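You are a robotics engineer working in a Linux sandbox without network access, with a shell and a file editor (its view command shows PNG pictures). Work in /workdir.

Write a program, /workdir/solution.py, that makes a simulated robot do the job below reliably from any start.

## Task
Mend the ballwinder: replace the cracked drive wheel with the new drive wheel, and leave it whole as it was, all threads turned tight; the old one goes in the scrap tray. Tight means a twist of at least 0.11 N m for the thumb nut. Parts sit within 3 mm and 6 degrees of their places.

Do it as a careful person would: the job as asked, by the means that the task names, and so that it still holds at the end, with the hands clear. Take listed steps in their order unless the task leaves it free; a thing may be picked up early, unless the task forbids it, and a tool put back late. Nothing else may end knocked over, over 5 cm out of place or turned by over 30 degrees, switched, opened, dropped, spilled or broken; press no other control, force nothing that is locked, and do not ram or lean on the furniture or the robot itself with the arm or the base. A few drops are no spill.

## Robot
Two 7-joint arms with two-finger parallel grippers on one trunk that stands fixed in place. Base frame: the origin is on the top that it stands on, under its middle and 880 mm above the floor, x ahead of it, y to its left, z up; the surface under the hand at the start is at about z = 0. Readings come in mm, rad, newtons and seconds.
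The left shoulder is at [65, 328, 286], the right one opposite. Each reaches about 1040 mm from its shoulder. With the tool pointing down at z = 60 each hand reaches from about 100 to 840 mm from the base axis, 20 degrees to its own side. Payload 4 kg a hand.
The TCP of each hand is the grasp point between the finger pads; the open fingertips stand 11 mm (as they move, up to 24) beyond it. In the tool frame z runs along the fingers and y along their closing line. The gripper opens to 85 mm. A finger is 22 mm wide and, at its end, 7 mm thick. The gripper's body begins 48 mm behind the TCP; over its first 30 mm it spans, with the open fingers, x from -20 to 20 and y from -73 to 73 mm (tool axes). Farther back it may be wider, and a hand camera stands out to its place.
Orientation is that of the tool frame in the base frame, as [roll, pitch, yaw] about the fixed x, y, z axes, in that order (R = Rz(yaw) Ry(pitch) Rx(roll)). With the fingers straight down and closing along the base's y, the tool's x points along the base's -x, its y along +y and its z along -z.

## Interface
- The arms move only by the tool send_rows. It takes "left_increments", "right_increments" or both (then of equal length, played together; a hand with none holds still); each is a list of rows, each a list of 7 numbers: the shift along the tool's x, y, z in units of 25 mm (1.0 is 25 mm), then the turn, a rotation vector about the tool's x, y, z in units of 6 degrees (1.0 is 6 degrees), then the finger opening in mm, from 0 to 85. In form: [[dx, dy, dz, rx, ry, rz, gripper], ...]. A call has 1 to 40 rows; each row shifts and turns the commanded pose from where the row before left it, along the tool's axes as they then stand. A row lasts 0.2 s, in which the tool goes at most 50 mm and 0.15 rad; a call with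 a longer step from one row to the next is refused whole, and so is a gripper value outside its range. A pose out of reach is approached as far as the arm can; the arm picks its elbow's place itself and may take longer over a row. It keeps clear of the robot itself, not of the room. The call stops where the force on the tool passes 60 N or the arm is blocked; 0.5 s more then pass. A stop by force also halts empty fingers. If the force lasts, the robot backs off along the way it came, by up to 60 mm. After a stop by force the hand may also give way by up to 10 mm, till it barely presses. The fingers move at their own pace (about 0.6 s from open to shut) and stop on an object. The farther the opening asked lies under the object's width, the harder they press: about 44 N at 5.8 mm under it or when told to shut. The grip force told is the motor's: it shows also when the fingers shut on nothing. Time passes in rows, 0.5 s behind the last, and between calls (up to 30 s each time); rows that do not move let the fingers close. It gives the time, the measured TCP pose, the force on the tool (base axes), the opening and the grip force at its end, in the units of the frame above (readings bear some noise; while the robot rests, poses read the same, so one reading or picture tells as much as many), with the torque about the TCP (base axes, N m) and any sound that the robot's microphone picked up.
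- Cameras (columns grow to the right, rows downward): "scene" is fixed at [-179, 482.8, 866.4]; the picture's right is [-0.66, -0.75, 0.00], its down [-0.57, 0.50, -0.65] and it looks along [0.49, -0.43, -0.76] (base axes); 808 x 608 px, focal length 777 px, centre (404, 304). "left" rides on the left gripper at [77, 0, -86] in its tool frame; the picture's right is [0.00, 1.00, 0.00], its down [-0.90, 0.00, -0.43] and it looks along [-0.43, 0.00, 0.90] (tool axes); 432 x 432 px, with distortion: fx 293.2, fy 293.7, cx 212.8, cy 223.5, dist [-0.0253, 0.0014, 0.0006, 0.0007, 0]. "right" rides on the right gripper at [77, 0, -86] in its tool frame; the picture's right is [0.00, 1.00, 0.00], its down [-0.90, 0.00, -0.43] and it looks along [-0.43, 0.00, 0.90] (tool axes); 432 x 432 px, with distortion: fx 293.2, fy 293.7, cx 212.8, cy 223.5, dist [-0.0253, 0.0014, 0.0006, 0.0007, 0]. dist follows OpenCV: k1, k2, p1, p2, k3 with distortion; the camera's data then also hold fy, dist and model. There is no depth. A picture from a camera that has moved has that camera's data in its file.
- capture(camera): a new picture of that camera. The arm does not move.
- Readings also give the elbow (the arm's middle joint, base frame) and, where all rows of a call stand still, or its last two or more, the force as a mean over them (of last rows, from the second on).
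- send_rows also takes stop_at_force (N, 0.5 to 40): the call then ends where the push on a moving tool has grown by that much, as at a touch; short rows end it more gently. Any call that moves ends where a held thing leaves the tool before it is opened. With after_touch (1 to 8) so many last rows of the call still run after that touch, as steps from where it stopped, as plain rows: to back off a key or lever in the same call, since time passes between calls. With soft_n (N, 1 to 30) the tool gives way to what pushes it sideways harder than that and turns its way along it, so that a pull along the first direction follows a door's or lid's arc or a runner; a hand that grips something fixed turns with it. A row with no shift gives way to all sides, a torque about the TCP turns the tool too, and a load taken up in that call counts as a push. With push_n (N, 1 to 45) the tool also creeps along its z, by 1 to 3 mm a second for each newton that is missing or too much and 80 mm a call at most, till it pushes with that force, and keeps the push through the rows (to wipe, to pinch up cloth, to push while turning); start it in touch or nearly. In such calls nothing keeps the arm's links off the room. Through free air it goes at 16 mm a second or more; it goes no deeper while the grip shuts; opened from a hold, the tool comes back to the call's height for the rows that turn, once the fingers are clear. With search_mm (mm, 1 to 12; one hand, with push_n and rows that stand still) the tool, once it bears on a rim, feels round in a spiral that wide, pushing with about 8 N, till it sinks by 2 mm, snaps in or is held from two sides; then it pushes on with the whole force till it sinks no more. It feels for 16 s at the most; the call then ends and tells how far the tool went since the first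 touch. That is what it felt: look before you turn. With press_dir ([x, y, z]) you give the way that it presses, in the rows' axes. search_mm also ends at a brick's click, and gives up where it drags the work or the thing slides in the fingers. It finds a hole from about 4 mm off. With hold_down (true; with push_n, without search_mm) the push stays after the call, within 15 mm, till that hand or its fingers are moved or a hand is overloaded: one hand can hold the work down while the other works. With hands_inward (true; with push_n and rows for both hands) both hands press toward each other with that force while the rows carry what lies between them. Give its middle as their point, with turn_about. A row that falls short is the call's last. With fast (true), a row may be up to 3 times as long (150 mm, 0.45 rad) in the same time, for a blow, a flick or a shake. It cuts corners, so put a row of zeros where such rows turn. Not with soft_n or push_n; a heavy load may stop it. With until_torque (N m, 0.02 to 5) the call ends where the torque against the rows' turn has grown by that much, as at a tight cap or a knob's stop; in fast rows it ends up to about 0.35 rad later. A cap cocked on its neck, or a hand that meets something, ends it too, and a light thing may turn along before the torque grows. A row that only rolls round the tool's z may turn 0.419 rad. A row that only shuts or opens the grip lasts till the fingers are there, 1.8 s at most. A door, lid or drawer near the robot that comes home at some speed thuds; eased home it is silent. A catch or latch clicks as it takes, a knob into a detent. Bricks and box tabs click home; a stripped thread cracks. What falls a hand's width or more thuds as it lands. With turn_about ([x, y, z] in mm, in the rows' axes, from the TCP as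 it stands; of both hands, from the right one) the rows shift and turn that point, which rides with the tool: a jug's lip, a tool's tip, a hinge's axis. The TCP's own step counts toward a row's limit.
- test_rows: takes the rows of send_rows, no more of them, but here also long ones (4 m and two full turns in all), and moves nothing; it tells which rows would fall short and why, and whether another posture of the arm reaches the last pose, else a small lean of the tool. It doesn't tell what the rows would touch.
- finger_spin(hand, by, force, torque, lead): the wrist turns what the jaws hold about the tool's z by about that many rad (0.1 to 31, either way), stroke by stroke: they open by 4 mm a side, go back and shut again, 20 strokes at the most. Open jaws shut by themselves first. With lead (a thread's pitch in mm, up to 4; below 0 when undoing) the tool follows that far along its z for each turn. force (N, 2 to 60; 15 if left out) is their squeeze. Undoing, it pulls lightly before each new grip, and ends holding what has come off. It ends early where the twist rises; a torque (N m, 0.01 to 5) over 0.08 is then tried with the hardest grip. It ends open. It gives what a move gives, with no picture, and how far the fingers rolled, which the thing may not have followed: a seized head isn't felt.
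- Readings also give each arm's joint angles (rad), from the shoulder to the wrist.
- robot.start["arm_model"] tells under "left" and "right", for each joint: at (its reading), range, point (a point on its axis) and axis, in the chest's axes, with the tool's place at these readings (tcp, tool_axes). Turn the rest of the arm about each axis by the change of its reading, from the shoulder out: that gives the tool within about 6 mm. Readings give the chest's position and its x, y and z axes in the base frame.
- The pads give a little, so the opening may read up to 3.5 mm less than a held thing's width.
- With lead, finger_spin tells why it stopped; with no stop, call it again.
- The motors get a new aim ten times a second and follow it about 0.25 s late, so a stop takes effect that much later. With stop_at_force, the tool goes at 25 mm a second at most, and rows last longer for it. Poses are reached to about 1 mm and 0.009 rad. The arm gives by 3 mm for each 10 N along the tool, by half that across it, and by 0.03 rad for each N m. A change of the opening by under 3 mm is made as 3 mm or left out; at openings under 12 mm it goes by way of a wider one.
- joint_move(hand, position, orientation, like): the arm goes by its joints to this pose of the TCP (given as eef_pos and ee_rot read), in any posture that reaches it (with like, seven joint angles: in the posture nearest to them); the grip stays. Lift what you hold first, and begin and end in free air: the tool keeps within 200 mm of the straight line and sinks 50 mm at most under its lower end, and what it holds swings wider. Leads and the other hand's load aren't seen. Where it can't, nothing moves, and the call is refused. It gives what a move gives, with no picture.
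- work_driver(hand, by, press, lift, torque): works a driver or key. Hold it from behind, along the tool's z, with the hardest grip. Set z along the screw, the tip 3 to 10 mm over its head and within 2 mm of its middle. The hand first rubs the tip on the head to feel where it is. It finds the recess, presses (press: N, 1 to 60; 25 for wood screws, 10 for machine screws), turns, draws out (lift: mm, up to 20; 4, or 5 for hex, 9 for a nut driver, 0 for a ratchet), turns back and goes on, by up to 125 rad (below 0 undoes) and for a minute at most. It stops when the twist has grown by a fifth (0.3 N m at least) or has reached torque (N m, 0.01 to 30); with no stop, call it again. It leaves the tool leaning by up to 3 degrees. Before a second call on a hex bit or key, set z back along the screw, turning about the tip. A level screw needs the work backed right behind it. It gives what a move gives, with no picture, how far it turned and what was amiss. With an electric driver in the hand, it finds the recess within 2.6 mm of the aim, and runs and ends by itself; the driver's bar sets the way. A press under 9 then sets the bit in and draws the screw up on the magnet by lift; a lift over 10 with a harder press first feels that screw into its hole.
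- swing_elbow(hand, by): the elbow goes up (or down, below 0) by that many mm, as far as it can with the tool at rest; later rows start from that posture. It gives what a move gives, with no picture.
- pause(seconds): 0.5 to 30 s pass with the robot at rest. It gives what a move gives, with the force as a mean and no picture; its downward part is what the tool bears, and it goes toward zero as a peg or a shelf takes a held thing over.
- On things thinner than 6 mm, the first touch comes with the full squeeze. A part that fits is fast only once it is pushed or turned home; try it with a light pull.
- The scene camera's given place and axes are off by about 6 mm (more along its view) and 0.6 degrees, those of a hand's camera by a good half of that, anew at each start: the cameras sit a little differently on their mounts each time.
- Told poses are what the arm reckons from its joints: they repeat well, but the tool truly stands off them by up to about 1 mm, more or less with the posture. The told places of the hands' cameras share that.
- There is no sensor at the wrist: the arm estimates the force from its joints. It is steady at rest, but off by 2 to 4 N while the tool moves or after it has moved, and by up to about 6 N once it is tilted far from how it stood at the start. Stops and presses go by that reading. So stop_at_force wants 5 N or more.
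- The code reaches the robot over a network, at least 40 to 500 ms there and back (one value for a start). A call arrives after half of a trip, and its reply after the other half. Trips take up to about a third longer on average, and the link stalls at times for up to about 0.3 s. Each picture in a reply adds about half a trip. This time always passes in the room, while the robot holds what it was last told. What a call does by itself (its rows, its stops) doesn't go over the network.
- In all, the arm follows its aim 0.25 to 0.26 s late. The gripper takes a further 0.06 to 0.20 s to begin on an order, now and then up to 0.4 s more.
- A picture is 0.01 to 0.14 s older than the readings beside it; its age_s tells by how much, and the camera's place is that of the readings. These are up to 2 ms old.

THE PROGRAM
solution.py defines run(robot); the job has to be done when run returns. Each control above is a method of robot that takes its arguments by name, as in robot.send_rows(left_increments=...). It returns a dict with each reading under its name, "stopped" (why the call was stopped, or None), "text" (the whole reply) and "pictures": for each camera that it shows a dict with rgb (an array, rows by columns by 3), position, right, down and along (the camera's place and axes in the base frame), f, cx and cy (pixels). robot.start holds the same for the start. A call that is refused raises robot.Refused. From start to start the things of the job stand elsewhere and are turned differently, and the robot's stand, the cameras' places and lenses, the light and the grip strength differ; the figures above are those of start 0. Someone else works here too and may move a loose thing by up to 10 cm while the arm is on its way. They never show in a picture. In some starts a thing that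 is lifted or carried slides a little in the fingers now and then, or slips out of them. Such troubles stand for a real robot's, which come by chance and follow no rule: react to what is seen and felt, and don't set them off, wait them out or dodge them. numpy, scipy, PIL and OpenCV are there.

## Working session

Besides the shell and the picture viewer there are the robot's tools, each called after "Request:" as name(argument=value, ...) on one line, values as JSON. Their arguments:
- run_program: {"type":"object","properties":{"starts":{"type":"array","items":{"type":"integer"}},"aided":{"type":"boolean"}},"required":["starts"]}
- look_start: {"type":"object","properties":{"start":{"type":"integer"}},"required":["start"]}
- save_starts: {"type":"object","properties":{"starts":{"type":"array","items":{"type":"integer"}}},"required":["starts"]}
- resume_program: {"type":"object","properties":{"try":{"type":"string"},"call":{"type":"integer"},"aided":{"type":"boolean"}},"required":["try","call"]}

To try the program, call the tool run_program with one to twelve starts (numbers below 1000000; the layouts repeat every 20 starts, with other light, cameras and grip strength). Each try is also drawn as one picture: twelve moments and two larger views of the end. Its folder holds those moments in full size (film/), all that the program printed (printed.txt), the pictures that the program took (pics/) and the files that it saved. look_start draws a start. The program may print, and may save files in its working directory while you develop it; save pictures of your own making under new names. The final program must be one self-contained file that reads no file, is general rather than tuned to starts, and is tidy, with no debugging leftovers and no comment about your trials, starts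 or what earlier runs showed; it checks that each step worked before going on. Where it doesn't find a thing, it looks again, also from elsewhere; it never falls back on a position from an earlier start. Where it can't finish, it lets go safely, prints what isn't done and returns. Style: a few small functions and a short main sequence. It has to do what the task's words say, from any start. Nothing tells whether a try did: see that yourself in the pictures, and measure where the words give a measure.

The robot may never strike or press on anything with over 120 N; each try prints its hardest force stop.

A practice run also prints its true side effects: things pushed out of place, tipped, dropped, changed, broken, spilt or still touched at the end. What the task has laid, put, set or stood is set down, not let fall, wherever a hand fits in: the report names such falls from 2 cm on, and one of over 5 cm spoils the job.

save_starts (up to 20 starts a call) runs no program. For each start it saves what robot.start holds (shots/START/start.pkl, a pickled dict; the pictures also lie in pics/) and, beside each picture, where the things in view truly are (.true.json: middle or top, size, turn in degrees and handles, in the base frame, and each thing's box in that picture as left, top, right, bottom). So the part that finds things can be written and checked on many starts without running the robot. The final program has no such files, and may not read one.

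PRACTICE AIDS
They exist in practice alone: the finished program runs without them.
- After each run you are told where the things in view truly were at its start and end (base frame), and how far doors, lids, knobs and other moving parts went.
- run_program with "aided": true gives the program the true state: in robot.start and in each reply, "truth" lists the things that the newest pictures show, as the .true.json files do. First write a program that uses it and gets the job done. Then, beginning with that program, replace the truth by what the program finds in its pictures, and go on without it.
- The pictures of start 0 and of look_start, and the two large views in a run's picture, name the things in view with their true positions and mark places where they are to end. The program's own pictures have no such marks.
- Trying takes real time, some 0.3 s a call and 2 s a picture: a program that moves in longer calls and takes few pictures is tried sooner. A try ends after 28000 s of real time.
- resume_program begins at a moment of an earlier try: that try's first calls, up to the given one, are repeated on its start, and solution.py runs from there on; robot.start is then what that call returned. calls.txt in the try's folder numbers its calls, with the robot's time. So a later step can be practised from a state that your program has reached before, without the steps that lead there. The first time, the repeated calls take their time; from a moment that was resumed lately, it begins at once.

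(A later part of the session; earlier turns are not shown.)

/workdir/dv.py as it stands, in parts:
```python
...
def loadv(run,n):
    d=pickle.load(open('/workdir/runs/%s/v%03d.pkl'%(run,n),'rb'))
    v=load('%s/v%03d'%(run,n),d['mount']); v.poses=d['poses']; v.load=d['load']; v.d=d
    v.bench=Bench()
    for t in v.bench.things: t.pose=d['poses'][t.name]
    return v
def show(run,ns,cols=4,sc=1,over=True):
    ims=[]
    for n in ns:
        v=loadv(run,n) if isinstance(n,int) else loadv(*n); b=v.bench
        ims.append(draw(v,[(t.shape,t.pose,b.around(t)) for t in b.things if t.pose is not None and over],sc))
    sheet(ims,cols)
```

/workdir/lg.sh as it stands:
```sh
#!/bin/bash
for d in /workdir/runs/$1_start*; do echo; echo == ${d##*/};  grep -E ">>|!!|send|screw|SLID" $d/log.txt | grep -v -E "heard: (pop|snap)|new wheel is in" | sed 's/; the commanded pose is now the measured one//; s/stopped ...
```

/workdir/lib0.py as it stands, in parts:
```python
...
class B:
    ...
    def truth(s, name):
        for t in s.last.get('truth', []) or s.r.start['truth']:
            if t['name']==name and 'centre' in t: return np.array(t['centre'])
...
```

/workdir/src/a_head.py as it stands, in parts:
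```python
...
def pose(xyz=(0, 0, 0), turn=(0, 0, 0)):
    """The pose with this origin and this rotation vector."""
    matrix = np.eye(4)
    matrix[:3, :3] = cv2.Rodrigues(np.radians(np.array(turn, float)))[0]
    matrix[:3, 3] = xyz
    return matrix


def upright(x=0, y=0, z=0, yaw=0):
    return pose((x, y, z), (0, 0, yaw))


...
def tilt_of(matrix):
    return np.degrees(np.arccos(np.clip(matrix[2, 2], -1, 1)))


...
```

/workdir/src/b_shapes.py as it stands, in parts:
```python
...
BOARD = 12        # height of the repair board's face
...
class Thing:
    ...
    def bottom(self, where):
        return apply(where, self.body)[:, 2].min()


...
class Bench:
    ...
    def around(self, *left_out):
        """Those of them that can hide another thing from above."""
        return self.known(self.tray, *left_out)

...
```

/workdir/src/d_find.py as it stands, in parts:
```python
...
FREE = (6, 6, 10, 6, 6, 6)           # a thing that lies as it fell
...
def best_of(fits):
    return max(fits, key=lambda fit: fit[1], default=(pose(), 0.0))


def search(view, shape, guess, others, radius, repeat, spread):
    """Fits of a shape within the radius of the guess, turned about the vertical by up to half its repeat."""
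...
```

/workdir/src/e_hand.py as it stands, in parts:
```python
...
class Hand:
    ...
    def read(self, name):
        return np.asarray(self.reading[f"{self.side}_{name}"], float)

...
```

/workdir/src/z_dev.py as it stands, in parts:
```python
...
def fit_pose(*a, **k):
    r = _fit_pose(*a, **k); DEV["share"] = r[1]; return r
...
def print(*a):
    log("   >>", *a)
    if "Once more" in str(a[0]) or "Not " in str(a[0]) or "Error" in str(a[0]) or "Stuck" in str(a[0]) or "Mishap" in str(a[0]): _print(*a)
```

Request:
run_program(starts=[120,121,122,123], aided=true)

```text
start 120: the program ran to its end; ended at 1157 s after 443 calls; force stops 0; side effects: none; picture: runs/024_start120/film.png
truly, at the start (base frame, mm): drive wheel middle [307.0, 340.0, 25.0], turned -8.0 degrees; winder bridge middle [254.0, 118.0, 69.0], turned -90.0 degrees; winder crank middle [246.0, 64.0, 99.0], turned -120.0 degrees; winder cone middle [254.0, 157.0, 119.0], turned -90.0 degrees; thumb nut middle [254.0, 80.0, 99.0], turned -90.0 degrees; cracked drive wheel middle [254.0, 80.0, 51.0], turned -90.0 degrees; scrap tray top [360.0, -205.0, 16.0], turned -90.0 degrees; leaflet middle [580.0, -28.0, 133.0], turned -90.0 degrees; paste dauber middle [500.0, 370.0, 30.0], turned 90.0 degrees; paste pot middle [510.0, 450.0, 15.0], turned -90.0 degrees; ballwinder base middle [254.0, 115.0, 71.0], turned -90.0 degrees; winder repair board middle [320.0, 115.0, 6.0], turned -90.0 degrees; scrap tray middle [360.0, -205.0, 25.0], turned -90.0 degrees; pattern weight middle [620.0, 520.0, 23.0], turned 90.0 degrees; card embosser crank middle [790.0, 338.0, 115.0], turned to 0.0 degrees (shut 0.0, open 360.0); pattern weight middle [620.0, 600.0, 23.0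], turned 90.0 degrees
truly, at the end (base frame, mm): drive wheel middle [253.0, 80.0, 51.0], turned -64.0 degrees; winder bridge middle [254.0, 119.0, 69.0], turned -90.0 degrees; winder crank middle [248.0, 62.0, 99.0], turned -111.0 degrees; winder cone middle [254.0, 157.0, 119.0], turned -86.0 degrees; thumb nut middle [398.0, 3.0, 26.0], turned -10.0 degrees; cracked drive wheel middle [360.0, -206.0, 29.0], turned -132.0 degrees; winder repair board middle [320.0, 115.0, 6.0], turned -90.0 degrees; leaflet middle [580.0, -28.0, 133.0], turned -90.0 degrees; ballwinder base middle [254.0, 115.0, 71.0], turned -90.0 degrees; scrap tray middle [360.0, -205.0, 25.0], turned -90.0 degrees; paste dauber middle [500.0, 370.0, 30.0], turned 90.0 degrees; paste pot middle [510.0, 450.0, 15.0], turned -90.0 degrees; pattern weight middle [620.0, 520.0, 23.0], turned 90.0 degrees; yellow t-shirt middle [589.0, -338.0, 38.0], its own corners (two of the hem, then the upper outer ends) [[507.0, -346.0, 6.0], [573.0, -333.0, 6.0], [637.0, -436.0, 6.0], [531.0, -270.0, 6.0]], the middle of its top edge [669.0, -359.0, 6.0], 19% lying open; pattern weight middle [620.0, 600.0, 23.0], turned 90.0 degrees; sewing basket middle [580.0, -352.0, 45.0], turned -90.0 degrees
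truly, parts that move: card embosser crank turns from 0 (shut) to 360 (open) degrees: 0 at the start, 0 to 0 on the way, 0 at the end; card embosser pressure lever turns from -40 (shut) to 10 (open) degrees: -40 at the start, -40 to -40 on the way, -40 at the end; card embosser roller yoke slides from 0 (shut) to 4 (open) mm: 0 at the start, 0 to 0 on the way, 0 at the end; card embosser roller turns from 0 (shut) to 360 (open) degrees: 0 at the start, 0 to 0 on the way, 0 at the end; card embosser lower roller turns from 0 (shut) to 360 (open) degrees: 0 at the start, 0 to 0 on the way, 0 at the end
Once more: the crank slipped out of the fingers.
Once more: the crank had toppled.
Once more: the thumb nut slipped out of the fingers.
Once more: the thumb nut had toppled.
Once more: the thumb nut had toppled.
Once more: the thumb nut had toppled.
Once more: the thumb nut had toppled.
Once more: the right hand did not get where it was sent.
Once more: the thumb nut had toppled.
Once more: the right hand did not get where it was sent.
Once more: the right hand did not get where it was sent.
Once more: the right hand did not get where it was sent.
Stopped: that step failed again and again. Not done: fit_nut (thumb nut).

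start 121: the program ran to its end; ended at 845 s after 304 calls; force stops 0; side effects: pressed on outlet post with the arm or base; picture: runs/024_start121/film.png
truly, at the start (base frame, mm): drive wheel middle [266.0, 378.0, 25.0], turned 161.0 degrees; winder bridge middle [204.0, 168.0, 69.0], turned -90.0 degrees; winder crank middle [196.0, 114.0, 99.0], turned -120.0 degrees; winder cone middle [204.0, 207.0, 119.0], turned -90.0 degrees; thumb nut middle [204.0, 130.0, 99.0], turned -90.0 degrees; cracked drive wheel middle [204.0, 130.0, 51.0], turned -90.0 degrees; scrap tray top [310.0, -155.0, 16.0], turned -90.0 degrees; leaflet middle [536.0, 30.0, 133.0], turned -88.0 degrees; winder repair board middle [270.0, 165.0, 6.0], turned -90.0 degrees; ballwinder base middle [204.0, 165.0, 71.0], turned -90.0 degrees; paste pot middle [460.0, 500.0, 15.0], turned -90.0 degrees; scrap tray middle [310.0, -155.0, 25.0], turned -90.0 degrees; paste dauber middle [450.0, 420.0, 30.0], turned 90.0 degrees; pattern weight middle [570.0, 570.0, 23.0], turned 90.0 degrees; pattern weight middle [570.0, 650.0, 23.0], turned 90.0 degrees; pattern weight middle [570.0, 730.0, 23.0], turned 90.0 degrees
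truly, at the end (base frame, mm): drive wheel middle [266.0, 378.0, 25.0], turned 161.0 degrees; winder bridge middle [204.0, 168.0, 69.0], turned -90.0 degrees; winder crank middle [347.0, 119.0, 37.0], turned -94.0 degrees; winder cone middle [358.0, 36.0, 32.0], turned 162.0 degrees; thumb nut middle [306.0, 30.0, 26.0], turned 168.0 degrees; cracked drive wheel middle [204.0, 130.0, 51.0], turned -90.0 degrees; scrap tray top [310.0, -155.0, 16.0], turned -90.0 degrees; leaflet middle [541.0, 30.0, 133.0], turned -89.0 degrees; scrap tray middle [310.0, -155.0, 25.0], turned -90.0 degrees; winder repair board middle [270.0, 165.0, 6.0], turned -90.0 degrees; ballwinder base middle [204.0, 165.0, 71.0], turned -90.0 degrees; paste dauber middle [450.0, 420.0, 30.0], turned 90.0 degrees; paste pot middle [460.0, 500.0, 15.0], turned -90.0 degrees; yellow t-shirt middle [539.0, -288.0, 38.0], its own corners (two of the hem, then the upper outer ends) [[457.0, -296.0, 6.0], [523.0, -283.0, 6.0], [587.0, -386.0, 6.0], [481.0, -220.0, 6.0]], the middle of its top edge [619.0, -309.0, 6.0], 19% lying open; sewing basket middle [530.0, -302.0, 45.0], turned -90.0 degrees; pattern weight middle [570.0, 570.0, 23.0], turned 90.0 degrees
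truly, parts that move: card embosser roller turns from 0 (shut) to 360 (open) degrees: 0 at the start, 0 to 0 on the way, 0 at the end; card embosser lower roller turns from 0 (shut) to 360 (open) degrees: 0 at the start, 0 to 0 on the way, 0 at the end; card embosser crank turns from 0 (shut) to 360 (open) degrees: 0 at the start, 0 to 0 on the way, 0 at the end; card embosser pressure lever turns from -40 (shut) to 10 (open) degrees: -40 at the start, -40 to -40 on the way, -40 at the end
Once more: the right hand did not get where it was sent.
Once more: the right hand did not get where it was sent.
Once more: the right hand did not get where it was sent.
Once more: the right hand did not get where it was sent.
Once more: the right hand did not get where it was sent.
Once more: the right hand did not get where it was sent.
Once more: the right hand did not get where it was sent.
Once more: the right hand did not get where it was sent.
Once more: the right hand did not get where it was sent.
Once more: the right hand did not get where it was sent.
Stopped: that step failed again and again. Not done: take_off (cone), take_off (bridge), take_off (cracked wheel), mount (new wheel), mount (bridge), mount (cone), mount (crank), fit_nut (thumb nut).

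start 122: the program ran to its end; ended at 762 s after 428 calls; force stops 0; side effects: none; picture: runs/024_start122/film.png
truly, at the start (base frame, mm): drive wheel middle [348.0, 255.0, 25.0], turned -34.0 degrees; winder bridge middle [254.0, -32.0, 69.0], turned -90.0 degrees; winder crank middle [246.0, -86.0, 99.0], turned -120.0 degrees; winder cone middle [254.0, 7.0, 119.0], turned -90.0 degrees; thumb nut middle [254.0, -70.0, 99.0], turned -90.0 degrees; cracked drive wheel middle [254.0, -70.0, 51.0], turned -90.0 degrees; scrap tray top [360.0, -355.0, 16.0], turned -90.0 degrees; paste dauber middle [500.0, 220.0, 30.0], turned 90.0 degrees; paste pot middle [510.0, 300.0, 15.0], turned -90.0 degrees; leaflet middle [580.0, -178.0, 133.0], turned -90.0 degrees; winder repair board middle [320.0, -35.0, 6.0], turned -90.0 degrees; scrap tray middle [360.0, -355.0, 25.0], turned -90.0 degrees; ballwinder base middle [254.0, -35.0, 71.0], turned -90.0 degrees; card embosser crank middle [790.0, 188.0, 115.0], turned to 0.0 degrees (shut 0.0, open 360.0); pattern weight middle [620.0, 370.0, 23.0], turned 90.0 degrees; card embosser roller yoke middle [790.0, 50.0, 91.0], slid to 0.0 (shut 0.0, open 4.0)
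truly, at the end (base frame, mm): drive wheel middle [254.0, -70.0, 51.0], turned -84.0 degrees; winder bridge middle [253.0, -32.0, 69.0], turned -90.0 degrees; winder crank middle [245.0, -86.0, 99.0], turned -120.0 degrees; winder cone middle [254.0, 6.0, 119.0], turned -81.0 degrees; thumb nut middle [254.0, -70.0, 99.0], turned 152.0 degrees; cracked drive wheel middle [360.0, -355.0, 29.0], turned -148.0 degrees; scrap tray top [360.0, -355.0, 16.0], turned -90.0 degrees; ballwinder base middle [254.0, -35.0, 71.0], turned -90.0 degrees; winder repair board middle [320.0, -35.0, 6.0], turned -90.0 degrees; paste pot middle [510.0, 300.0, 15.0], turned -90.0 degrees; leaflet middle [580.0, -178.0, 133.0], turned -90.0 degrees; scrap tray middle [360.0, -355.0, 25.0], turned -90.0 degrees; paste dauber middle [500.0, 220.0, 30.0], turned 90.0 degrees; pattern weight middle [620.0, 370.0, 23.0], turned 90.0 degrees
truly, parts that move: card embosser crank turns from 0 (shut) to 360 (open) degrees: 0 at the start, 0 to 0 on the way, 0 at the end; card embosser roller yoke slides from 0 (shut) to 4 (open) mm: 0 at the start, 0 to 0 on the way, 0 at the end; card embosser roller turns from 0 (shut) to 360 (open) degrees: 0 at the start, 0 to 0 on the way, 0 at the end; card embosser lower roller turns from 0 (shut) to 360 (open) degrees: 0 at the start, 0 to 0 on the way, 0 at the end; gummed tape dispenser lever turns from 0 (shut) to 65 (open) degrees: -0 at the start, -0 to -0 on the way, -0 at the end
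Once more: the thumb nut slipped out of the fingers.
Once more: the thumb nut had toppled.
Once more: the cone slipped out of the fingers.

start 123: the program ran to its end; ended at 895 s after 507 calls; force stops 0; side effects: none; picture: runs/024_start123/film.png
truly, at the start (base frame, mm): drive wheel middle [275.0, 257.0, 25.0], turned -153.0 degrees; winder bridge middle [254.0, 18.0, 69.0], turned -90.0 degrees; winder crank middle [246.0, -36.0, 99.0], turned -120.0 degrees; winder cone middle [254.0, 57.0, 119.0], turned -90.0 degrees; thumb nut middle [254.0, -20.0, 99.0], turned -90.0 degrees; cracked drive wheel middle [254.0, -20.0, 51.0], turned -90.0 degrees; scrap tray top [360.0, -305.0, 16.0], turned -90.0 degrees; leaflet middle [580.0, -128.0, 133.0], turned -90.0 degrees; paste dauber middle [500.0, 270.0, 30.0], turned 90.0 degrees; paste pot middle [510.0, 350.0, 15.0], turned -90.0 degrees; scrap tray middle [360.0, -305.0, 25.0], turned -90.0 degrees; winder repair board middle [320.0, 15.0, 6.0], turned -90.0 degrees; ballwinder base middle [254.0, 15.0, 71.0], turned -90.0 degrees; pattern weight middle [620.0, 420.0, 23.0], turned 90.0 degrees; yellow t-shirt middle [589.0, -437.0, 38.0], its own corners (two of the hem, then the upper outer ends) [[508.0, -446.0, 6.0], [573.0, -432.0, 6.0], [638.0, -536.0, 6.0], [532.0, -370.0, 6.0]], the middle of its top edge [669.0, -459.0, 6.0], 19% lying open; card embosser crank middle [790.0, 238.0, 115.0], turned to 0.0 degrees (shut 0.0, open 360.0)
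truly, at the end (base frame, mm): drive wheel middle [254.0, -20.0, 51.0], turned 163.0 degrees; winder bridge middle [399.0, 71.0, 17.0], turned -90.0 degrees; winder crank middle [399.0, -35.0, 37.0], turned -90.0 degrees; winder cone middle [400.0, -167.0, 57.0], turned -90.0 degrees; thumb nut middle [399.0, -104.0, 24.0], turned 39.0 degrees; cracked drive wheel middle [361.0, -305.0, 29.0], turned -149.0 degrees; scrap tray top [360.0, -305.0, 16.0], turned -90.0 degrees; ballwinder base middle [254.0, 15.0, 71.0], turned -90.0 degrees; winder repair board middle [320.0, 15.0, 6.0], turned -90.0 degrees; scrap tray middle [360.0, -305.0, 25.0], turned -90.0 degrees; leaflet middle [580.0, -128.0, 133.0], turned -90.0 degrees; bag sealer plug middle [393.0, -620.0, 85.0], turned -90.0 degrees; yellow t-shirt middle [589.0, -437.0, 38.0], its own corners (two of the hem, then the upper outer ends) [[508.0, -446.0, 6.0], [573.0, -432.0, 6.0], [638.0, -536.0, 6.0], [532.0, -370.0, 6.0]], the middle of its top edge [669.0, -459.0, 6.0], 19% lying open; sewing basket middle [580.0, -452.0, 45.0], turned -90.0 degrees
truly, parts that move: card embosser crank turns from 0 (shut) to 360 (open) degrees: 0 at the start, 0 to 0 on the way, 0 at the end; card embosser roller turns from 0 (shut) to 360 (open) degrees: 0 at the start, 0 to 0 on the way, 0 at the end; card embosser lower roller turns from 0 (shut) to 360 (open) degrees: 0 at the start, 0 to 0 on the way, 0 at the end; card embosser roller yoke slides from 0 (shut) to 4 (open) mm: 0 at the start, 0 to 0 on the way, 0 at the end
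Once more: the bridge slipped out of the fingers.
Once more: the cracked wheel slipped out of the fingers.
Once more: the new wheel slipped out of the fingers.
Once more: the new wheel does not sit as it should.
Once more: the new wheel does not sit as it should.
Once more: the new wheel does not sit as it should.
Once more: the new wheel does not sit as it should.
Once more: the new wheel does not sit as it should.
Once more: the new wheel does not sit as it should.
Once more: the new wheel does not sit as it should.
Once more: the new wheel does not sit as it should.
Once more: the new wheel does not sit as it should.
Stopped: that step failed again and again. Not done: mount (new wheel), mount (bridge), mount (cone), mount (crank), fit_nut (thumb nut).
```

```bash
cd /workdir && ./lg.sh 024 40
```

```text
== 024_start120
   >> DROP ('crank', 0) [254.2  79.2 110.8]
   >> Once more: the crank slipped out of the fingers.
   !! crank believed [254.   78.9 110.9] tool [243.2  59.4 137.3] w 0.0 true ([206.0, -30.0, 22.0], -34.0, 91, [7.0, 36.0])
  237 v016 find_part >> found crank [178.7 -42.   23.2] tilt 93 err[ 0.4 -0.4 -0.8] yaw+0.5 TILT91
  262 v019 tip_up >> tipped crank [-0.3  1.1 -1.2  2.3  0.1 -0.4  1. ]
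   >> Once more: the crank had toppled.
   !! crank believed [363.9  95.6  13. ] tool [395.4  84.4 200. ] w 42.7 true ([381.0, 90.0, 37.0], -8.0, 0, [12.0, 62.0])
  310 v024 find_part >> found crank [365.1  92.6  12. ] tilt 0 err[0.8 0.1 0. ] yaw-0.5
  347 v033 follow_slide SLID bridge err[ 0.8 -0.3  0.4] yaw+0.5 tilt 0
  446 v053 follow_slide SLID bridge err[ 1.   0.2 -0.9] yaw+0.0 tilt 0
   >> DROP ('thumb nut', 1) [277.7  19.  149.6]
   >> Once more: the thumb nut slipped out of the fingers.
   !! thumb nut believed [278.   19.  149.6] tool [278.   18.8 184. ] w 0.0 true ([332.0, -61.0, 24.0], 33.0, 180, [12.0, 35.0])
  574 v072 find_part >> found thumb nut [332.1 -61.7  36.5] tilt 177 err[ 0.6 -0.9  1. ] TILT180
  604 v075 tip_up >> tipped thumb nut [-0.3  0.7 -0.7  2.3  1.2 -0.6 -0. ]
   >> Once more: the thumb nut had toppled.
   !! thumb nut believed [400.    0.1  35.4] tool [399.6  -2.8 199.9] w 43.7 true ([400.0, 4.0, 24.0], -177.0, 62, [2.0, 45.0])
  657 v080 find_part >> found thumb nut [400.   -7.1  17.1] tilt 60 err[ 1.3 -1.2 -1.1] TILT62
  683 v083 tip_up >> tipped thumb nut [-0.5  0.8 -1.3  2.2  0.9  0.2  0.1]
   >> Once more: the thumb nut had toppled.
   !! thumb nut believed [401.9   6.9  11.2] tool [399.2  -3.5 200.3] w 43.2 true ([400.0, 6.0, 24.0], -170.0, 0, [12.0, 35.0])
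  734 v088 find_part >> found thumb nut [398.8  -7.4  18.8] tilt 49 err[ 0.5 -4.9  2.4]
  760 v091 tip_up >> tipped thumb nut [-0.4  0.7 -1.3  2.   0.6  0.4  0.2]
   >> Once more: the thumb nut had toppled.
   !! thumb nut believed [402.    4.2  11.7] tool [399.7  -2.4 200.2] w 43.7 true ([400.0, 1.0, 26.0], 170.0, 90, [10.0, 42.0])
  808 v096 find_part >> found thumb nut [403.2  11.4  25.3] tilt 90 err[ 1.4 -1.  -0.7] TILT90
  842 v099 tip_up >> tipped thumb nut [ 0.5  0.6  0.5  2.4  1.3 -1.4 -0.3]
   >> Once more: the thumb nut had toppled.
   !! thumb nut believed [402.6   7.   14.3] tool [400.8  -3.1 200.2] w 43.2 true ([403.0, 8.0, 24.0], -1.0, 0, [12.0, 35.0])
  892 v104 find_part >> found thumb nut [406.7  11.6  49.5] tilt 171 err[ 3.2  2.  14.1]
  900     send ['right hand out of reach, approached as far as the arm can: row 18 (row 18: joint 6, 7 at its end (1 is at the shoulder); short by 4.0 mm and 0.14 rad)'] 
   >> Once more: the right hand did not get where it was sent.
   !! thumb nut believed [406.7  11.6  49.5] tool [391.6  27.6 144.4] w 41.5 true ([403.0, 8.0, 24.0], -1.0, 0, [12.0, 35.0])
  902     send ['right hand out of reach, approached as far as the arm can: row 3 (row 3: joint 6, 7 at its end (1 is at the shoulder); short by 19.0 mm and 0.0 rad)'] No
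  905     send ["right hand out of reach, approached as far as the arm can: row 12 (row 12: the arm would meet the robot's body; short by 8.0 mm and 0.07 rad)"] None
  952 v109 find_part >> found thumb nut [404.4  -5.1  20.2] tilt 50 err[ 2.1 -4.3  3.6]
  977 v112 tip_up >> tipped thumb nut [ 1.4  0.7  1.5  2.1  1.7 -1.4 -1.1]
   >> Once more: the thumb nut had toppled.
   !! thumb nut believed [401.5   5.4  12.5] tool [400.1  -1.8 200.4] w 43.7 true ([398.0, 3.0, 26.0], -10.0, 90, [10.0, 42.0])
 1027 v117 find_part >> found thumb nut [402.3  14.5  26. ] tilt 90 err[ 2.5  0.1 -0.1] TILT90

== 024_start121
  232     send ['heard: thud', 'r 4: the held thing left the tool'] [266.2 212.6 149.9]
   >> Once more: the right hand did not get where it was sent.
   !! cone believed [266.2 212.6 149.9] tool [266.3 212.7 215.5] w 0.0 true ([357.0, 234.0, 32.0], -82.0, 101, [-4.0, 67.0])
  272 v021 find_part >> found cone [313.2 228.4  43.5] tilt 102 err[-0.1  0.1  2. ] TILT101
  295 r 14: the arm was blocked (upper arm on something outside) [343.2  15.5 109.2]
   >> Once more: the right hand did not get where it was sent.
   !! cone believed [343.2  15.5 109.2] tool [350.8  25.9 155.8] w 30.8 true ([355.0, 41.0, 145.0], -17.0, 38, [90.0, 200.0])
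  350 v029 find_part >> found cone [426.9 -14.   38.6] tilt 98 err[-0.3 -0.4  1.4] TILT100
  371 r 10: the arm was blocked (upper arm on something outside) [370.4 -21.4  69.4]
   >> Once more: the right hand did not get where it was sent.
   !! cone believed [370.4 -21.4  69.4] tool [367.6  -3.  113. ] w 30.8 true ([368.0, 9.0, 101.0], -160.0, 44, [44.0, 159.0])
  412 v037 find_part >> found cone [371.1   0.6  43. ] tilt 105 err[-0.4 -0.1  1.3] TILT103
  435 r 12: the arm was blocked (upper arm on something outside) [351.2 -23.1  68.4]
   >> Once more: the right hand did not get where it was sent.
   !! cone believed [351.2 -23.1  68.4] tool [360.2  -7.3 111.5] w 30.0 true ([363.0, 5.0, 102.0], -165.0, 40, [41.0, 162.0])
  442 r 5: the arm was blocked
  479 v045 find_part >> found cone [359.4  -2.9  45.5] tilt 104 err[0.2 0.1 2.9] TILT101
  498 r 10: the arm was blocked (upper arm on something outside) [350.6 -23.6  86.9]
   >> Once more: the right hand did not get where it was sent.
   !! cone believed [350.6 -23.6  86.9] tool [348.7  -1.7 129.1] w 30.5 true ([350.0, 12.0, 116.0], -156.0, 44, [57.0, 175.0])
  544 v053 find_part >> found cone [351.1  -7.9  41.7] tilt 101 err[ 0.5 -1.1  1.3] TILT101
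  566 r 10: the arm was blocked (upper arm on something outside) [347.2 -18.9  85.2]
   >> Once more: the right hand did not get where it was sent.
   !! cone believed [347.2 -18.9  85.2] tool [348.3  -1.4 128.1] w 30.8 true ([348.0, 14.0, 120.0], -159.0, 41, [60.0, 179.0])
  622 v061 find_part >> found cone [348.2  -8.   42.2] tilt 101 err[ 0.1 -1.2  1.6] TILT101
  644 r 11: the arm was blocked (upper arm on something outside) [349.  -22.6  82.9]
   >> Once more: the right hand did not get where it was sent.
   !! cone believed [349.  -22.6  82.9] tool [350.7  -5.6 125.9] w 30.8 true ([354.0, 8.0, 116.0], -160.0, 41, [57.0, 176.0])
  690 v069 find_part >> found cone [352.  -10.9  42.1] tilt 101 err[ 0.8 -1.1  1.8] TILT101
  711 r 11: the arm was blocked (upper arm on something outside) [347.2 -14.   86.3]
   >> Once more: the right hand did not get where it was sent.
   !! cone believed [347.2 -14.   86.3] tool [346.9   0.6 130.5] w 30.8 true ([349.0, 14.0, 120.0], -158.0, 38, [61.0, 179.0])
  756 v077 find_part >> found cone [349.   -1.7  40.6] tilt 100 err[-0.1 -0.6  0.8] TILT101
  778 r 11: the arm was blocked (upper arm on something outside) [349.7 -17.9  83.7]
   >> Once more: the right hand did not get where it was sent.
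   !! cone believed [349.7 -17.9  83.7] tool [350.   -2.9 128.5] w 30.5 true ([352.0, 10.0, 119.0], -159.0, 39, [59.0, 178.0])
  817 v085 find_part >> found cone [351.  -11.3  43.4] tilt 102 err[-0.4 -1.   2.4] TILT101
  838 r 11: the arm was blocked (upper arm on something outside) [348.  -21.   78.5]
   >> Once more: the right hand did not get where it was sent.
   >> Stopped: that step failed again and again. Not done: take_off (cone), take_off (bridge), take_off (cracked wheel), mount (new wheel), mount (bridge), mount (cone), 

== 024_start122
   >> DROP ('thumb nut', 0) [281.2 -73.5 149.9]
   >> Once more: the thumb nut slipped out of the fingers.
   !! thumb nut believed [281.3 -73.5 149.9] tool [281.3 -73.4 185.1] w 0.0 true ([417.0, -144.0, 26.0], -105.0, 90, [8.0, 44.0])
  211 v011 find_part >> found thumb nut [ 429.  -148.6   25.5] tilt 85 err[ 1.1 -0.2  0.5] TILT90
  238 v014 tip_up >> tipped thumb nut [-1.1  0.9 -1.1  2.3 -0.9  0.5  2.4]
   >> Once more: the thumb nut had toppled.
   !! thumb nut believed [ 402.3 -141.    17.1] tool [ 398.1 -153.   200.6] w 43.3 true ([401.0, -143.0, 24.0], 143.0, 0, [12.0, 35.0])
  289 v019 find_part >> found thumb nut [ 401.9 -143.6   12. ] tilt 0 err[ 0.9 -0.6 -0.5]
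  345 v033 follow_slide SLID bridge err[ 0.8 -1.   0.7] yaw-0.2 tilt 0
   >> DROP ('cone', 1) [324.5  12.4 148.7]
  467     send ['heard: thud'] None [325.   11.6 148.8]
   >> Once more: the cone slipped out of the fingers.
   !! cone believed [325.   11.6 148.8] tool [324.8  11.4 214.4] w 0.0 true ([324.0, 13.0, 77.0], -75.0, 0, [32.0, 122.0])
  506 v062 find_part >> found cone [325.4  12.1  32.1] tilt 0 err[ 1.4 -0.9  0.1]
653:4: 739:3: 746:2: 749:3: depth 6.14

== 024_start123
   >> DROP ('bridge', 0) [254.   17.9 117.4]
   >> Once more: the bridge slipped out of the fingers.
   !! bridge believed [254.1  17.9 117.2] tool [254.1  17.6 142.4] w 0.0 true ([254.0, 18.0, 69.0], -90.0, 0, [64.0, 74.0])
  261 v026 find_part >> found bridge [253.7  18.2  63. ] tilt 0 err[-0.3  0.2 -1. ] yaw+0.2
   >> DROP ('cracked wheel', 0) [263.3 -44.6 149.5]
   >> Once more: the cracked wheel slipped out of the fingers.
   !! cracked wheel believed [263.4 -44.4 149.4] tool [263.2 -44.2 187.5] w 0.0 true ([284.0, -93.0, 45.0], -107.0, 0, [32.0, 58.0])
  335 v040 find_part >> found cracked wheel [283.6 -93.1  32.1] tilt 0 err[-0.4 -0.1  0.1]
   >> DROP ('new wheel', 1) [301.1  25.  150. ]
   >> Once more: the new wheel slipped out of the fingers.
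   !! new wheel believed [301.1  25.3 150.9] tool [305.5  25.  191.1] w 0.0 true ([325.0, 33.0, 50.0], 164.0, 24, [8.0, 92.0])
  417 v057 find_part >> found new wheel [323.6  32.3  43. ] tilt 17 err[ 2.3 -1.1  5.4] TILT24
  469 r 5 (left hand): it sank and bears again, or is held from two sides [255.2 -20.   37.7]
   >> Once more: the new wheel does not sit as it should.
   !! new wheel believed [254.4 -19.8  38. ] tool [255.9 -20.5 132.3] w 44.0 true ([254.0, -20.0, 51.0], 155.0, 0, [38.0, 64.0])
  492 v072 find_part >> found new wheel [253.6 -20.1  38.4] tilt 0 err[-0.4 -0.1  0.4]
  520 r 5 (left hand): it sank and bears again, or is held from two sides [253.4 -20.1  38.4]
   >> Once more: the new wheel does not sit as it should.
   !! new wheel believed [254.3 -20.   38. ] tool [254.3 -19.9 130.9] w 43.6 true ([253.0, -20.0, 51.0], 158.0, 0, [38.0, 64.0])
  546 v082 find_part >> found new wheel [253.4 -20.1  38.1] tilt 0 err[ 0.4 -0.1  0.1]
   >> Once more: the new wheel does not sit as it should.
   !! new wheel believed [254.5 -20.1  38. ] tool [253.3 -21.  130.4] w 43.2 true ([254.0, -20.0, 51.0], 163.0, 0, [38.0, 64.0])
  602 v092 find_part >> found new wheel [253.8 -20.4  37.9] tilt 0 err[-0.2 -0.4 -0.1]
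  630 r 5 (left hand): it sank and bears again, or is held from two sides [254.9 -20.   37.6]
   >> Once more: the new wheel does not sit as it should.
   !! new wheel believed [254.8 -19.9  38. ] tool [254.9 -20.4 131.4] w 43.2 true ([254.0, -20.0, 51.0], 163.0, 0, [38.0, 64.0])
  653 v102 find_part >> found new wheel [253.8 -20.   38.1] tilt 0 err[-0.2 -0.   0.1]
  683 r 5 (left hand): it sank and bears again, or is held from two sides [254.4 -20.   37.9]
   >> Once more: the new wheel does not sit as it should.
   !! new wheel believed [254.5 -20.   38. ] tool [254.5 -20.1 130.7] w 43.2 true ([253.0, -20.0, 51.0], 162.0, 0, [38.0, 64.0])
  706 v112 find_part >> found new wheel [253.3 -20.   37.9] tilt 0 err[ 0.3 -0.  -0.1]
  735 r 5 (left hand): it sank and bears again, or is held from two sides [254.9 -20.5  38. ]
   >> Once more: the new wheel does not sit as it should.
   !! new wheel believed [254.6 -20.4  38. ] tool [255.1 -20.8 130.9] w 43.2 true ([254.0, -20.0, 51.0], 163.0, 0, [38.0, 64.0])
  764 v122 find_part >> found new wheel [253.9 -20.1  38.2] tilt 0 err[-0.1 -0.1  0.2]
  793 r 5 (left hand): it sank and bears again, or is held from two sides [254.  -20.1  38. ]
   >> Once more: the new wheel does not sit as it should.
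   !! new wheel believed [253.9 -19.8  38. ] tool [255.6 -19.8 131.9] w 43.2 true ([253.0, -20.0, 51.0], 163.0, 0, [38.0, 64.0])
  815 v132 find_part >> found new wheel [253.4 -20.2  37.9] tilt 0 err[ 0.4 -0.2 -0.1]
   >> Once more: the new wheel does not sit as it should.
```

```bash
cd /workdir && grep -E " find |lower_onto" runs/024_start123/log.txt | cut -c1-150 | head -24; grep -h " find base" runs/024_start12[012]/log.txt | cut -c1-100; python3 - <<'E'
exec(open('dv.py').read())
show(None,[('024_start123',n) for n in (54,55,56,57)]+[('024_start120',n) for n in (86,87,88,104)],4,1,True)
E
```

```text
  235 v023 find base err[-1.3  0.2  0.5] yaw+0.4
  289 v032 find scrap tray err[-1.   0.3  0. ] yaw+0.1
  320 v037 find base err[-1.8 43.5  0.5] yaw+0.2
  367 v046 find new wheel err[1.  1.1 0. ]
  401 v054 find base err[-2.7 -0.7  0.5] yaw-0.1
  469 v066 lower_onto_seat base err[-2.7 -0.7  0.5] yaw-0.1 end [ 4.   0.6 -0.3] [0.5 0.2 2.5]
  479 v069 find base err[-2.3 -0.9  0.5] yaw-0.4
  520 v076 lower_onto_seat base err[-2.7 -0.7  0.5] yaw-0.1 end [2.2 0.6 0.4] [0.5 1.3 1.5]
  529 v079 find base err[-1.7 -0.6  0.5] yaw-0.4
  572 v086 lower_onto_seat base err[-2.7 -0.7  0.5] yaw-0.1 end [ 2.2  0.6 -0.1] [ 0.2  1.9 -2.2]
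  581 v089 find base err[-2.  -0.8  0.5] yaw-0.4
  630 v096 lower_onto_seat base err[-2.7 -0.7  0.5] yaw-0.1 end [ 3.6  0.6 -0.4] [-1.1 -0.1  0. ]
  640 v099 find base err[-2.1 -1.1  0.5] yaw-0.3
  683 v106 lower_onto_seat base err[-2.7 -0.7  0.5] yaw-0.1 end [ 3.2  0.6 -0.1] [-0.7 -1.2 -0.2]
  692 v109 find base err[-2.2 -0.7  0.5] yaw-0.3
  735 v116 lower_onto_seat base err[-2.7 -0.7  0.5] yaw-0.1 end [3.7 0.2 0. ] [-1.   0.3  0.1]
  744 v119 find base err[-2.6 -1.   0.5] yaw-0.3
  793 v126 lower_onto_seat base err[-2.7 -0.7  0.5] yaw-0.1 end [2.8 0.6 0. ] [ 0.  -0.6 -0.2]
  802 v129 find base err[-2.5 -0.5  0.5] yaw-0.4
  841 v136 lower_onto_seat base err[-2.7 -0.7  0.5] yaw-0.1 end [ 2.7  0.1 -0.4] [2.7 0.1 0.3]
  850 v139 find base err[-2.4 -0.9  0.5] yaw-0.3
  890 v146 lower_onto_seat base err[-2.7 -0.7  0.5] yaw-0.1 end [ 3.3  0.1 -0.2] [-0.4  2.   0. ]
  192 v013 find base err[ 0.1 -0.   0.5] yaw+0.3
  268 v021 find base err[0.6 0.1 0.5] yaw+0.2
  530 v069 find base err[0.  0.2 0.5] yaw+0.2
  610 v077 find base err[-0.  -0.2  0.5] yaw+0.2
  688 v085 find base err[ 0.  -0.2  0.5] yaw+0.2
  764 v093 find base err[0.3 0.2 0.5] yaw+0.2
  848 v101 find base err[2.6 1.9 0.5] yaw+0.4
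  905 v106 find base err[ 2.3 -0.   0.5] yaw+0.4
  981 v114 find base err[3.  0.8 0.5] yaw+0.4
 1041 v119 find base err[ 2.2 -0.1  0.5] yaw+0.4
 1101 v124 find base err[ 2.3 -0.2  0.5] yaw+0.4
  237 v018 find base err[-0.8  0.5  0.5] yaw+0.3
  306 v026 find base err[-0.4  0.   0.5] yaw+0.3
  381 v034 find base err[-0.6  0.3  0.5] yaw+0.3
  445 v042 find base err[-0.2  0.   0.5] yaw+0.3
  509 v050 find base err[-0.2  0.   0.5] yaw+0.2
  577 v058 find base err[-0.5  0.3  0.5] yaw+0.2
  655 v066 find base err[-0.6  0.5  0.5] yaw+0.2
  721 v074 find base err[-1.   0.3  0.5] yaw+0.2
  788 v082 find base err[-0.2  0.4  0.5] yaw+0.3
  164 v008 find base err[ 0.2 -0.8  0.5] yaw-0.1
  243 v016 find base err[ 0.9 -1.1  0.5] yaw-0.0
  471 v059 find base err[ 0.9 -0.9  0.5] yaw-0.0
```

View /workdir/my/m1.png

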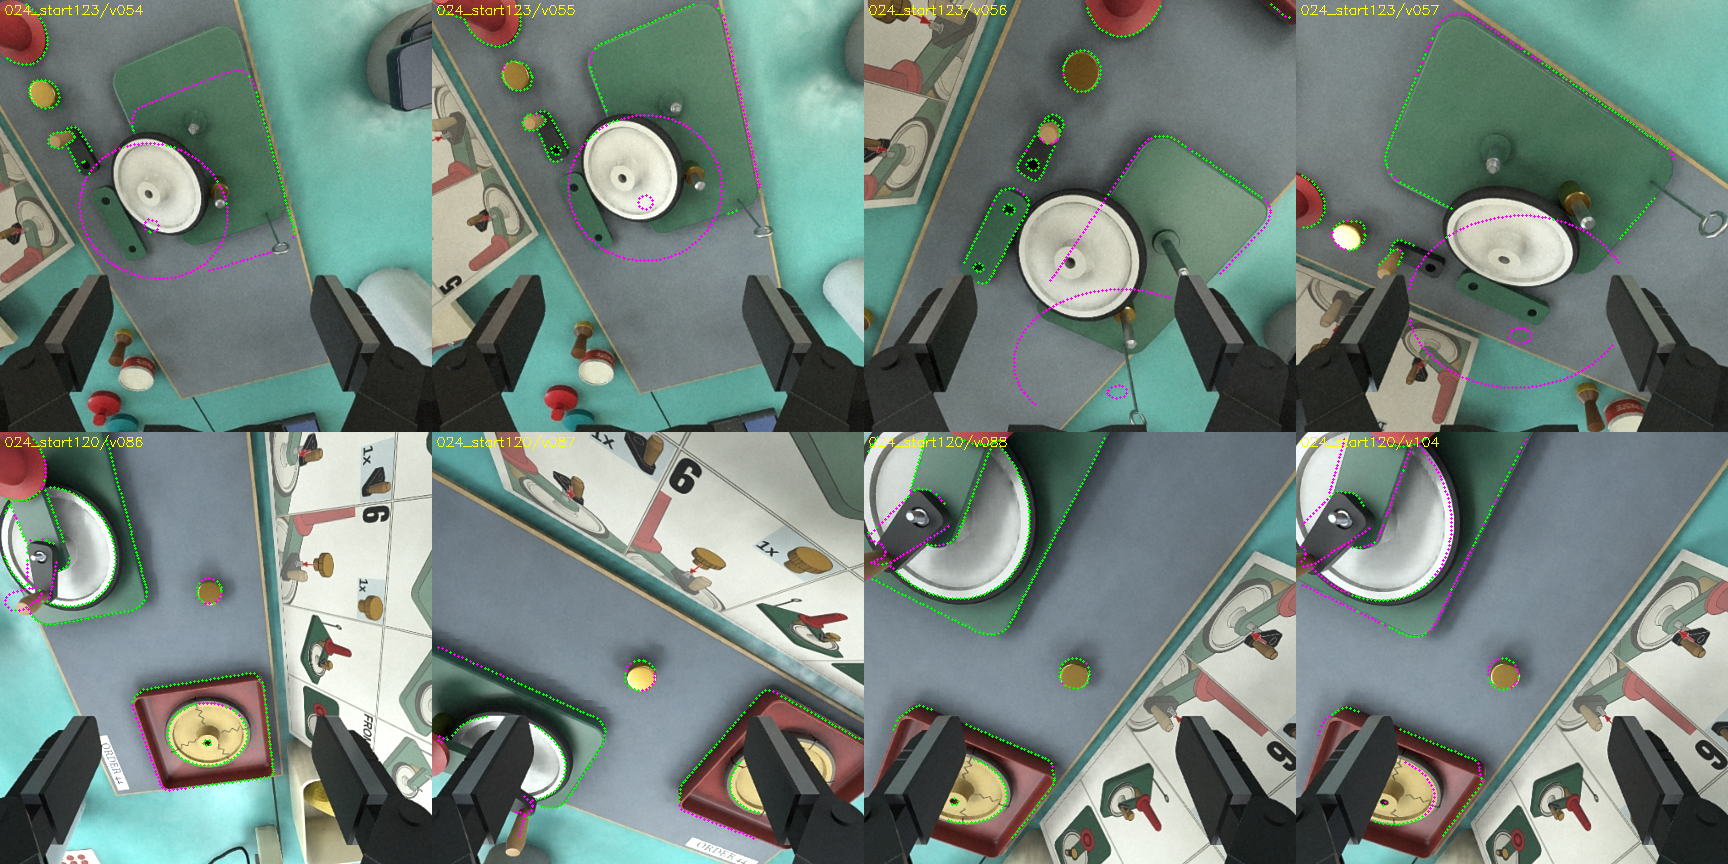

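```bash
cd /workdir && cat > fp2.py <<'E'
exec(open('fp.py').read().split('if __name__')[0])
cases=[('024_start120',n) for n in (72,80,96,117,88,104,109)]+[('024_start122',11),('024_start122',19)]
for run,n in cases[int(sys.argv[1])::2]:
    vs=[loadv(run,k) for k in (n-2,n-1,n)]; b=vs[0].bench; t=b.nut; tr=vs[0].truth['thumb nut']; c=np.array(tr['centre'])
    out='%s %d true %3d:'%(run[-3:],n,tr['tilt'])
    for fall in ((0,0,0),*t.falls):
        lie=pose(turn=fall); guess=upright(*c[:2],BOARD-t.bottom(lie))@lie
        for sp in (FREE,(6,6,10,2,2,6)):
            fits=search(vs[0],t.shape,guess,b.around(t),24,360 if any(fall) else 0,sp)
            for k in (2,3): fits=[fit_pose(vs[:k],t.shape,w,b.around(t),sp) for w,_ in fits]
            w,s=best_of(fits)
            out+=' %.2f t%3.0f b%+3.0f'%(s,tilt_of(w),t.bottom(w)-BOARD)+(' /' if sp is FREE else ' |')
    print(out,flush=True)
E
(OMP_NUM_THREADS=1 python3 fp2.py 0 > my/a.txt 2>&1 &  OMP_NUM_THREADS=1 python3 fp2.py 1 > my/b.txt 2>&1; wait); cat my/a.txt my/b.txt
```

```text
120 72 true 180: 0.89 t  4 b-12 / 0.91 t  0 b-12 | 0.91 t 49 b-10 / 0.88 t 61 b -4 | 0.79 t 73 b -5 / 0.66 t 91 b -8 | 0.94 t177 b +1 / 0.91 t179 b +1 |
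120 96 true  90: 0.63 t  1 b -4 / 0.65 t  0 b -4 | 0.81 t 66 b +3 / 0.77 t 63 b +3 | 0.99 t 90 b -1 / 0.97 t 90 b -1 | 0.72 t178 b +8 / 0.67 t179 b +8 |
120 88 true   0: 0.99 t  2 b -0 / 0.99 t  0 b +0 | 1.00 t 49 b +2 / 0.93 t 61 b +4 | 0.71 t 70 b +5 / 0.57 t 90 b +2 | 0.99 t174 b+13 / 0.97 t179 b+14 |
120 109 true   0: 1.00 t  6 b +1 / 0.97 t  1 b +1 | 1.00 t 50 b +3 / 0.86 t 62 b +5 | 0.76 t 71 b +6 / 0.52 t 90 b +2 | 0.96 t175 b+14 / 0.94 t179 b+15 |
122 19 true   0: 1.00 t  3 b -1 / 1.00 t  1 b -0 | 0.99 t 52 b +1 / 0.93 t 61 b +4 | 0.67 t 70 b +4 / 0.57 t 90 b +0 | 1.00 t172 b+12 / 0.94 t179 b+14 |
120 80 true  62: 0.94 t  3 b -5 / 0.94 t  0 b -5 | 1.00 t 60 b -1 / 1.00 t 62 b -1 | 1.00 t 62 b -0 / 0.72 t 88 b -0 | 0.94 t173 b +8 / 0.93 t179 b +8 |
120 117 true  90: 0.68 t  2 b -4 / 0.65 t  0 b -4 | 0.74 t 62 b +3 / 0.76 t 62 b +3 | 0.99 t 91 b -0 / 0.99 t 90 b -0 | 0.74 t179 b +9 / 0.72 t180 b +9 |
120 104 true   0: 0.96 t  4 b +0 / 0.96 t  0 b +1 | 0.96 t 51 b +2 / 0.88 t 62 b +5 | 0.68 t 73 b +5 / 0.59 t 89 b +5 | 0.94 t174 b+13 / 0.91 t179 b+14 |
122 11 true  90: 0.70 t 11 b -4 / 0.66 t  1 b -4 | 1.00 t 85 b +1 / 0.75 t 63 b +5 | 0.99 t 87 b +1 / 0.99 t 89 b +1 | 0.67 t179 b +9 / 0.67 t179 b +9 |
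```

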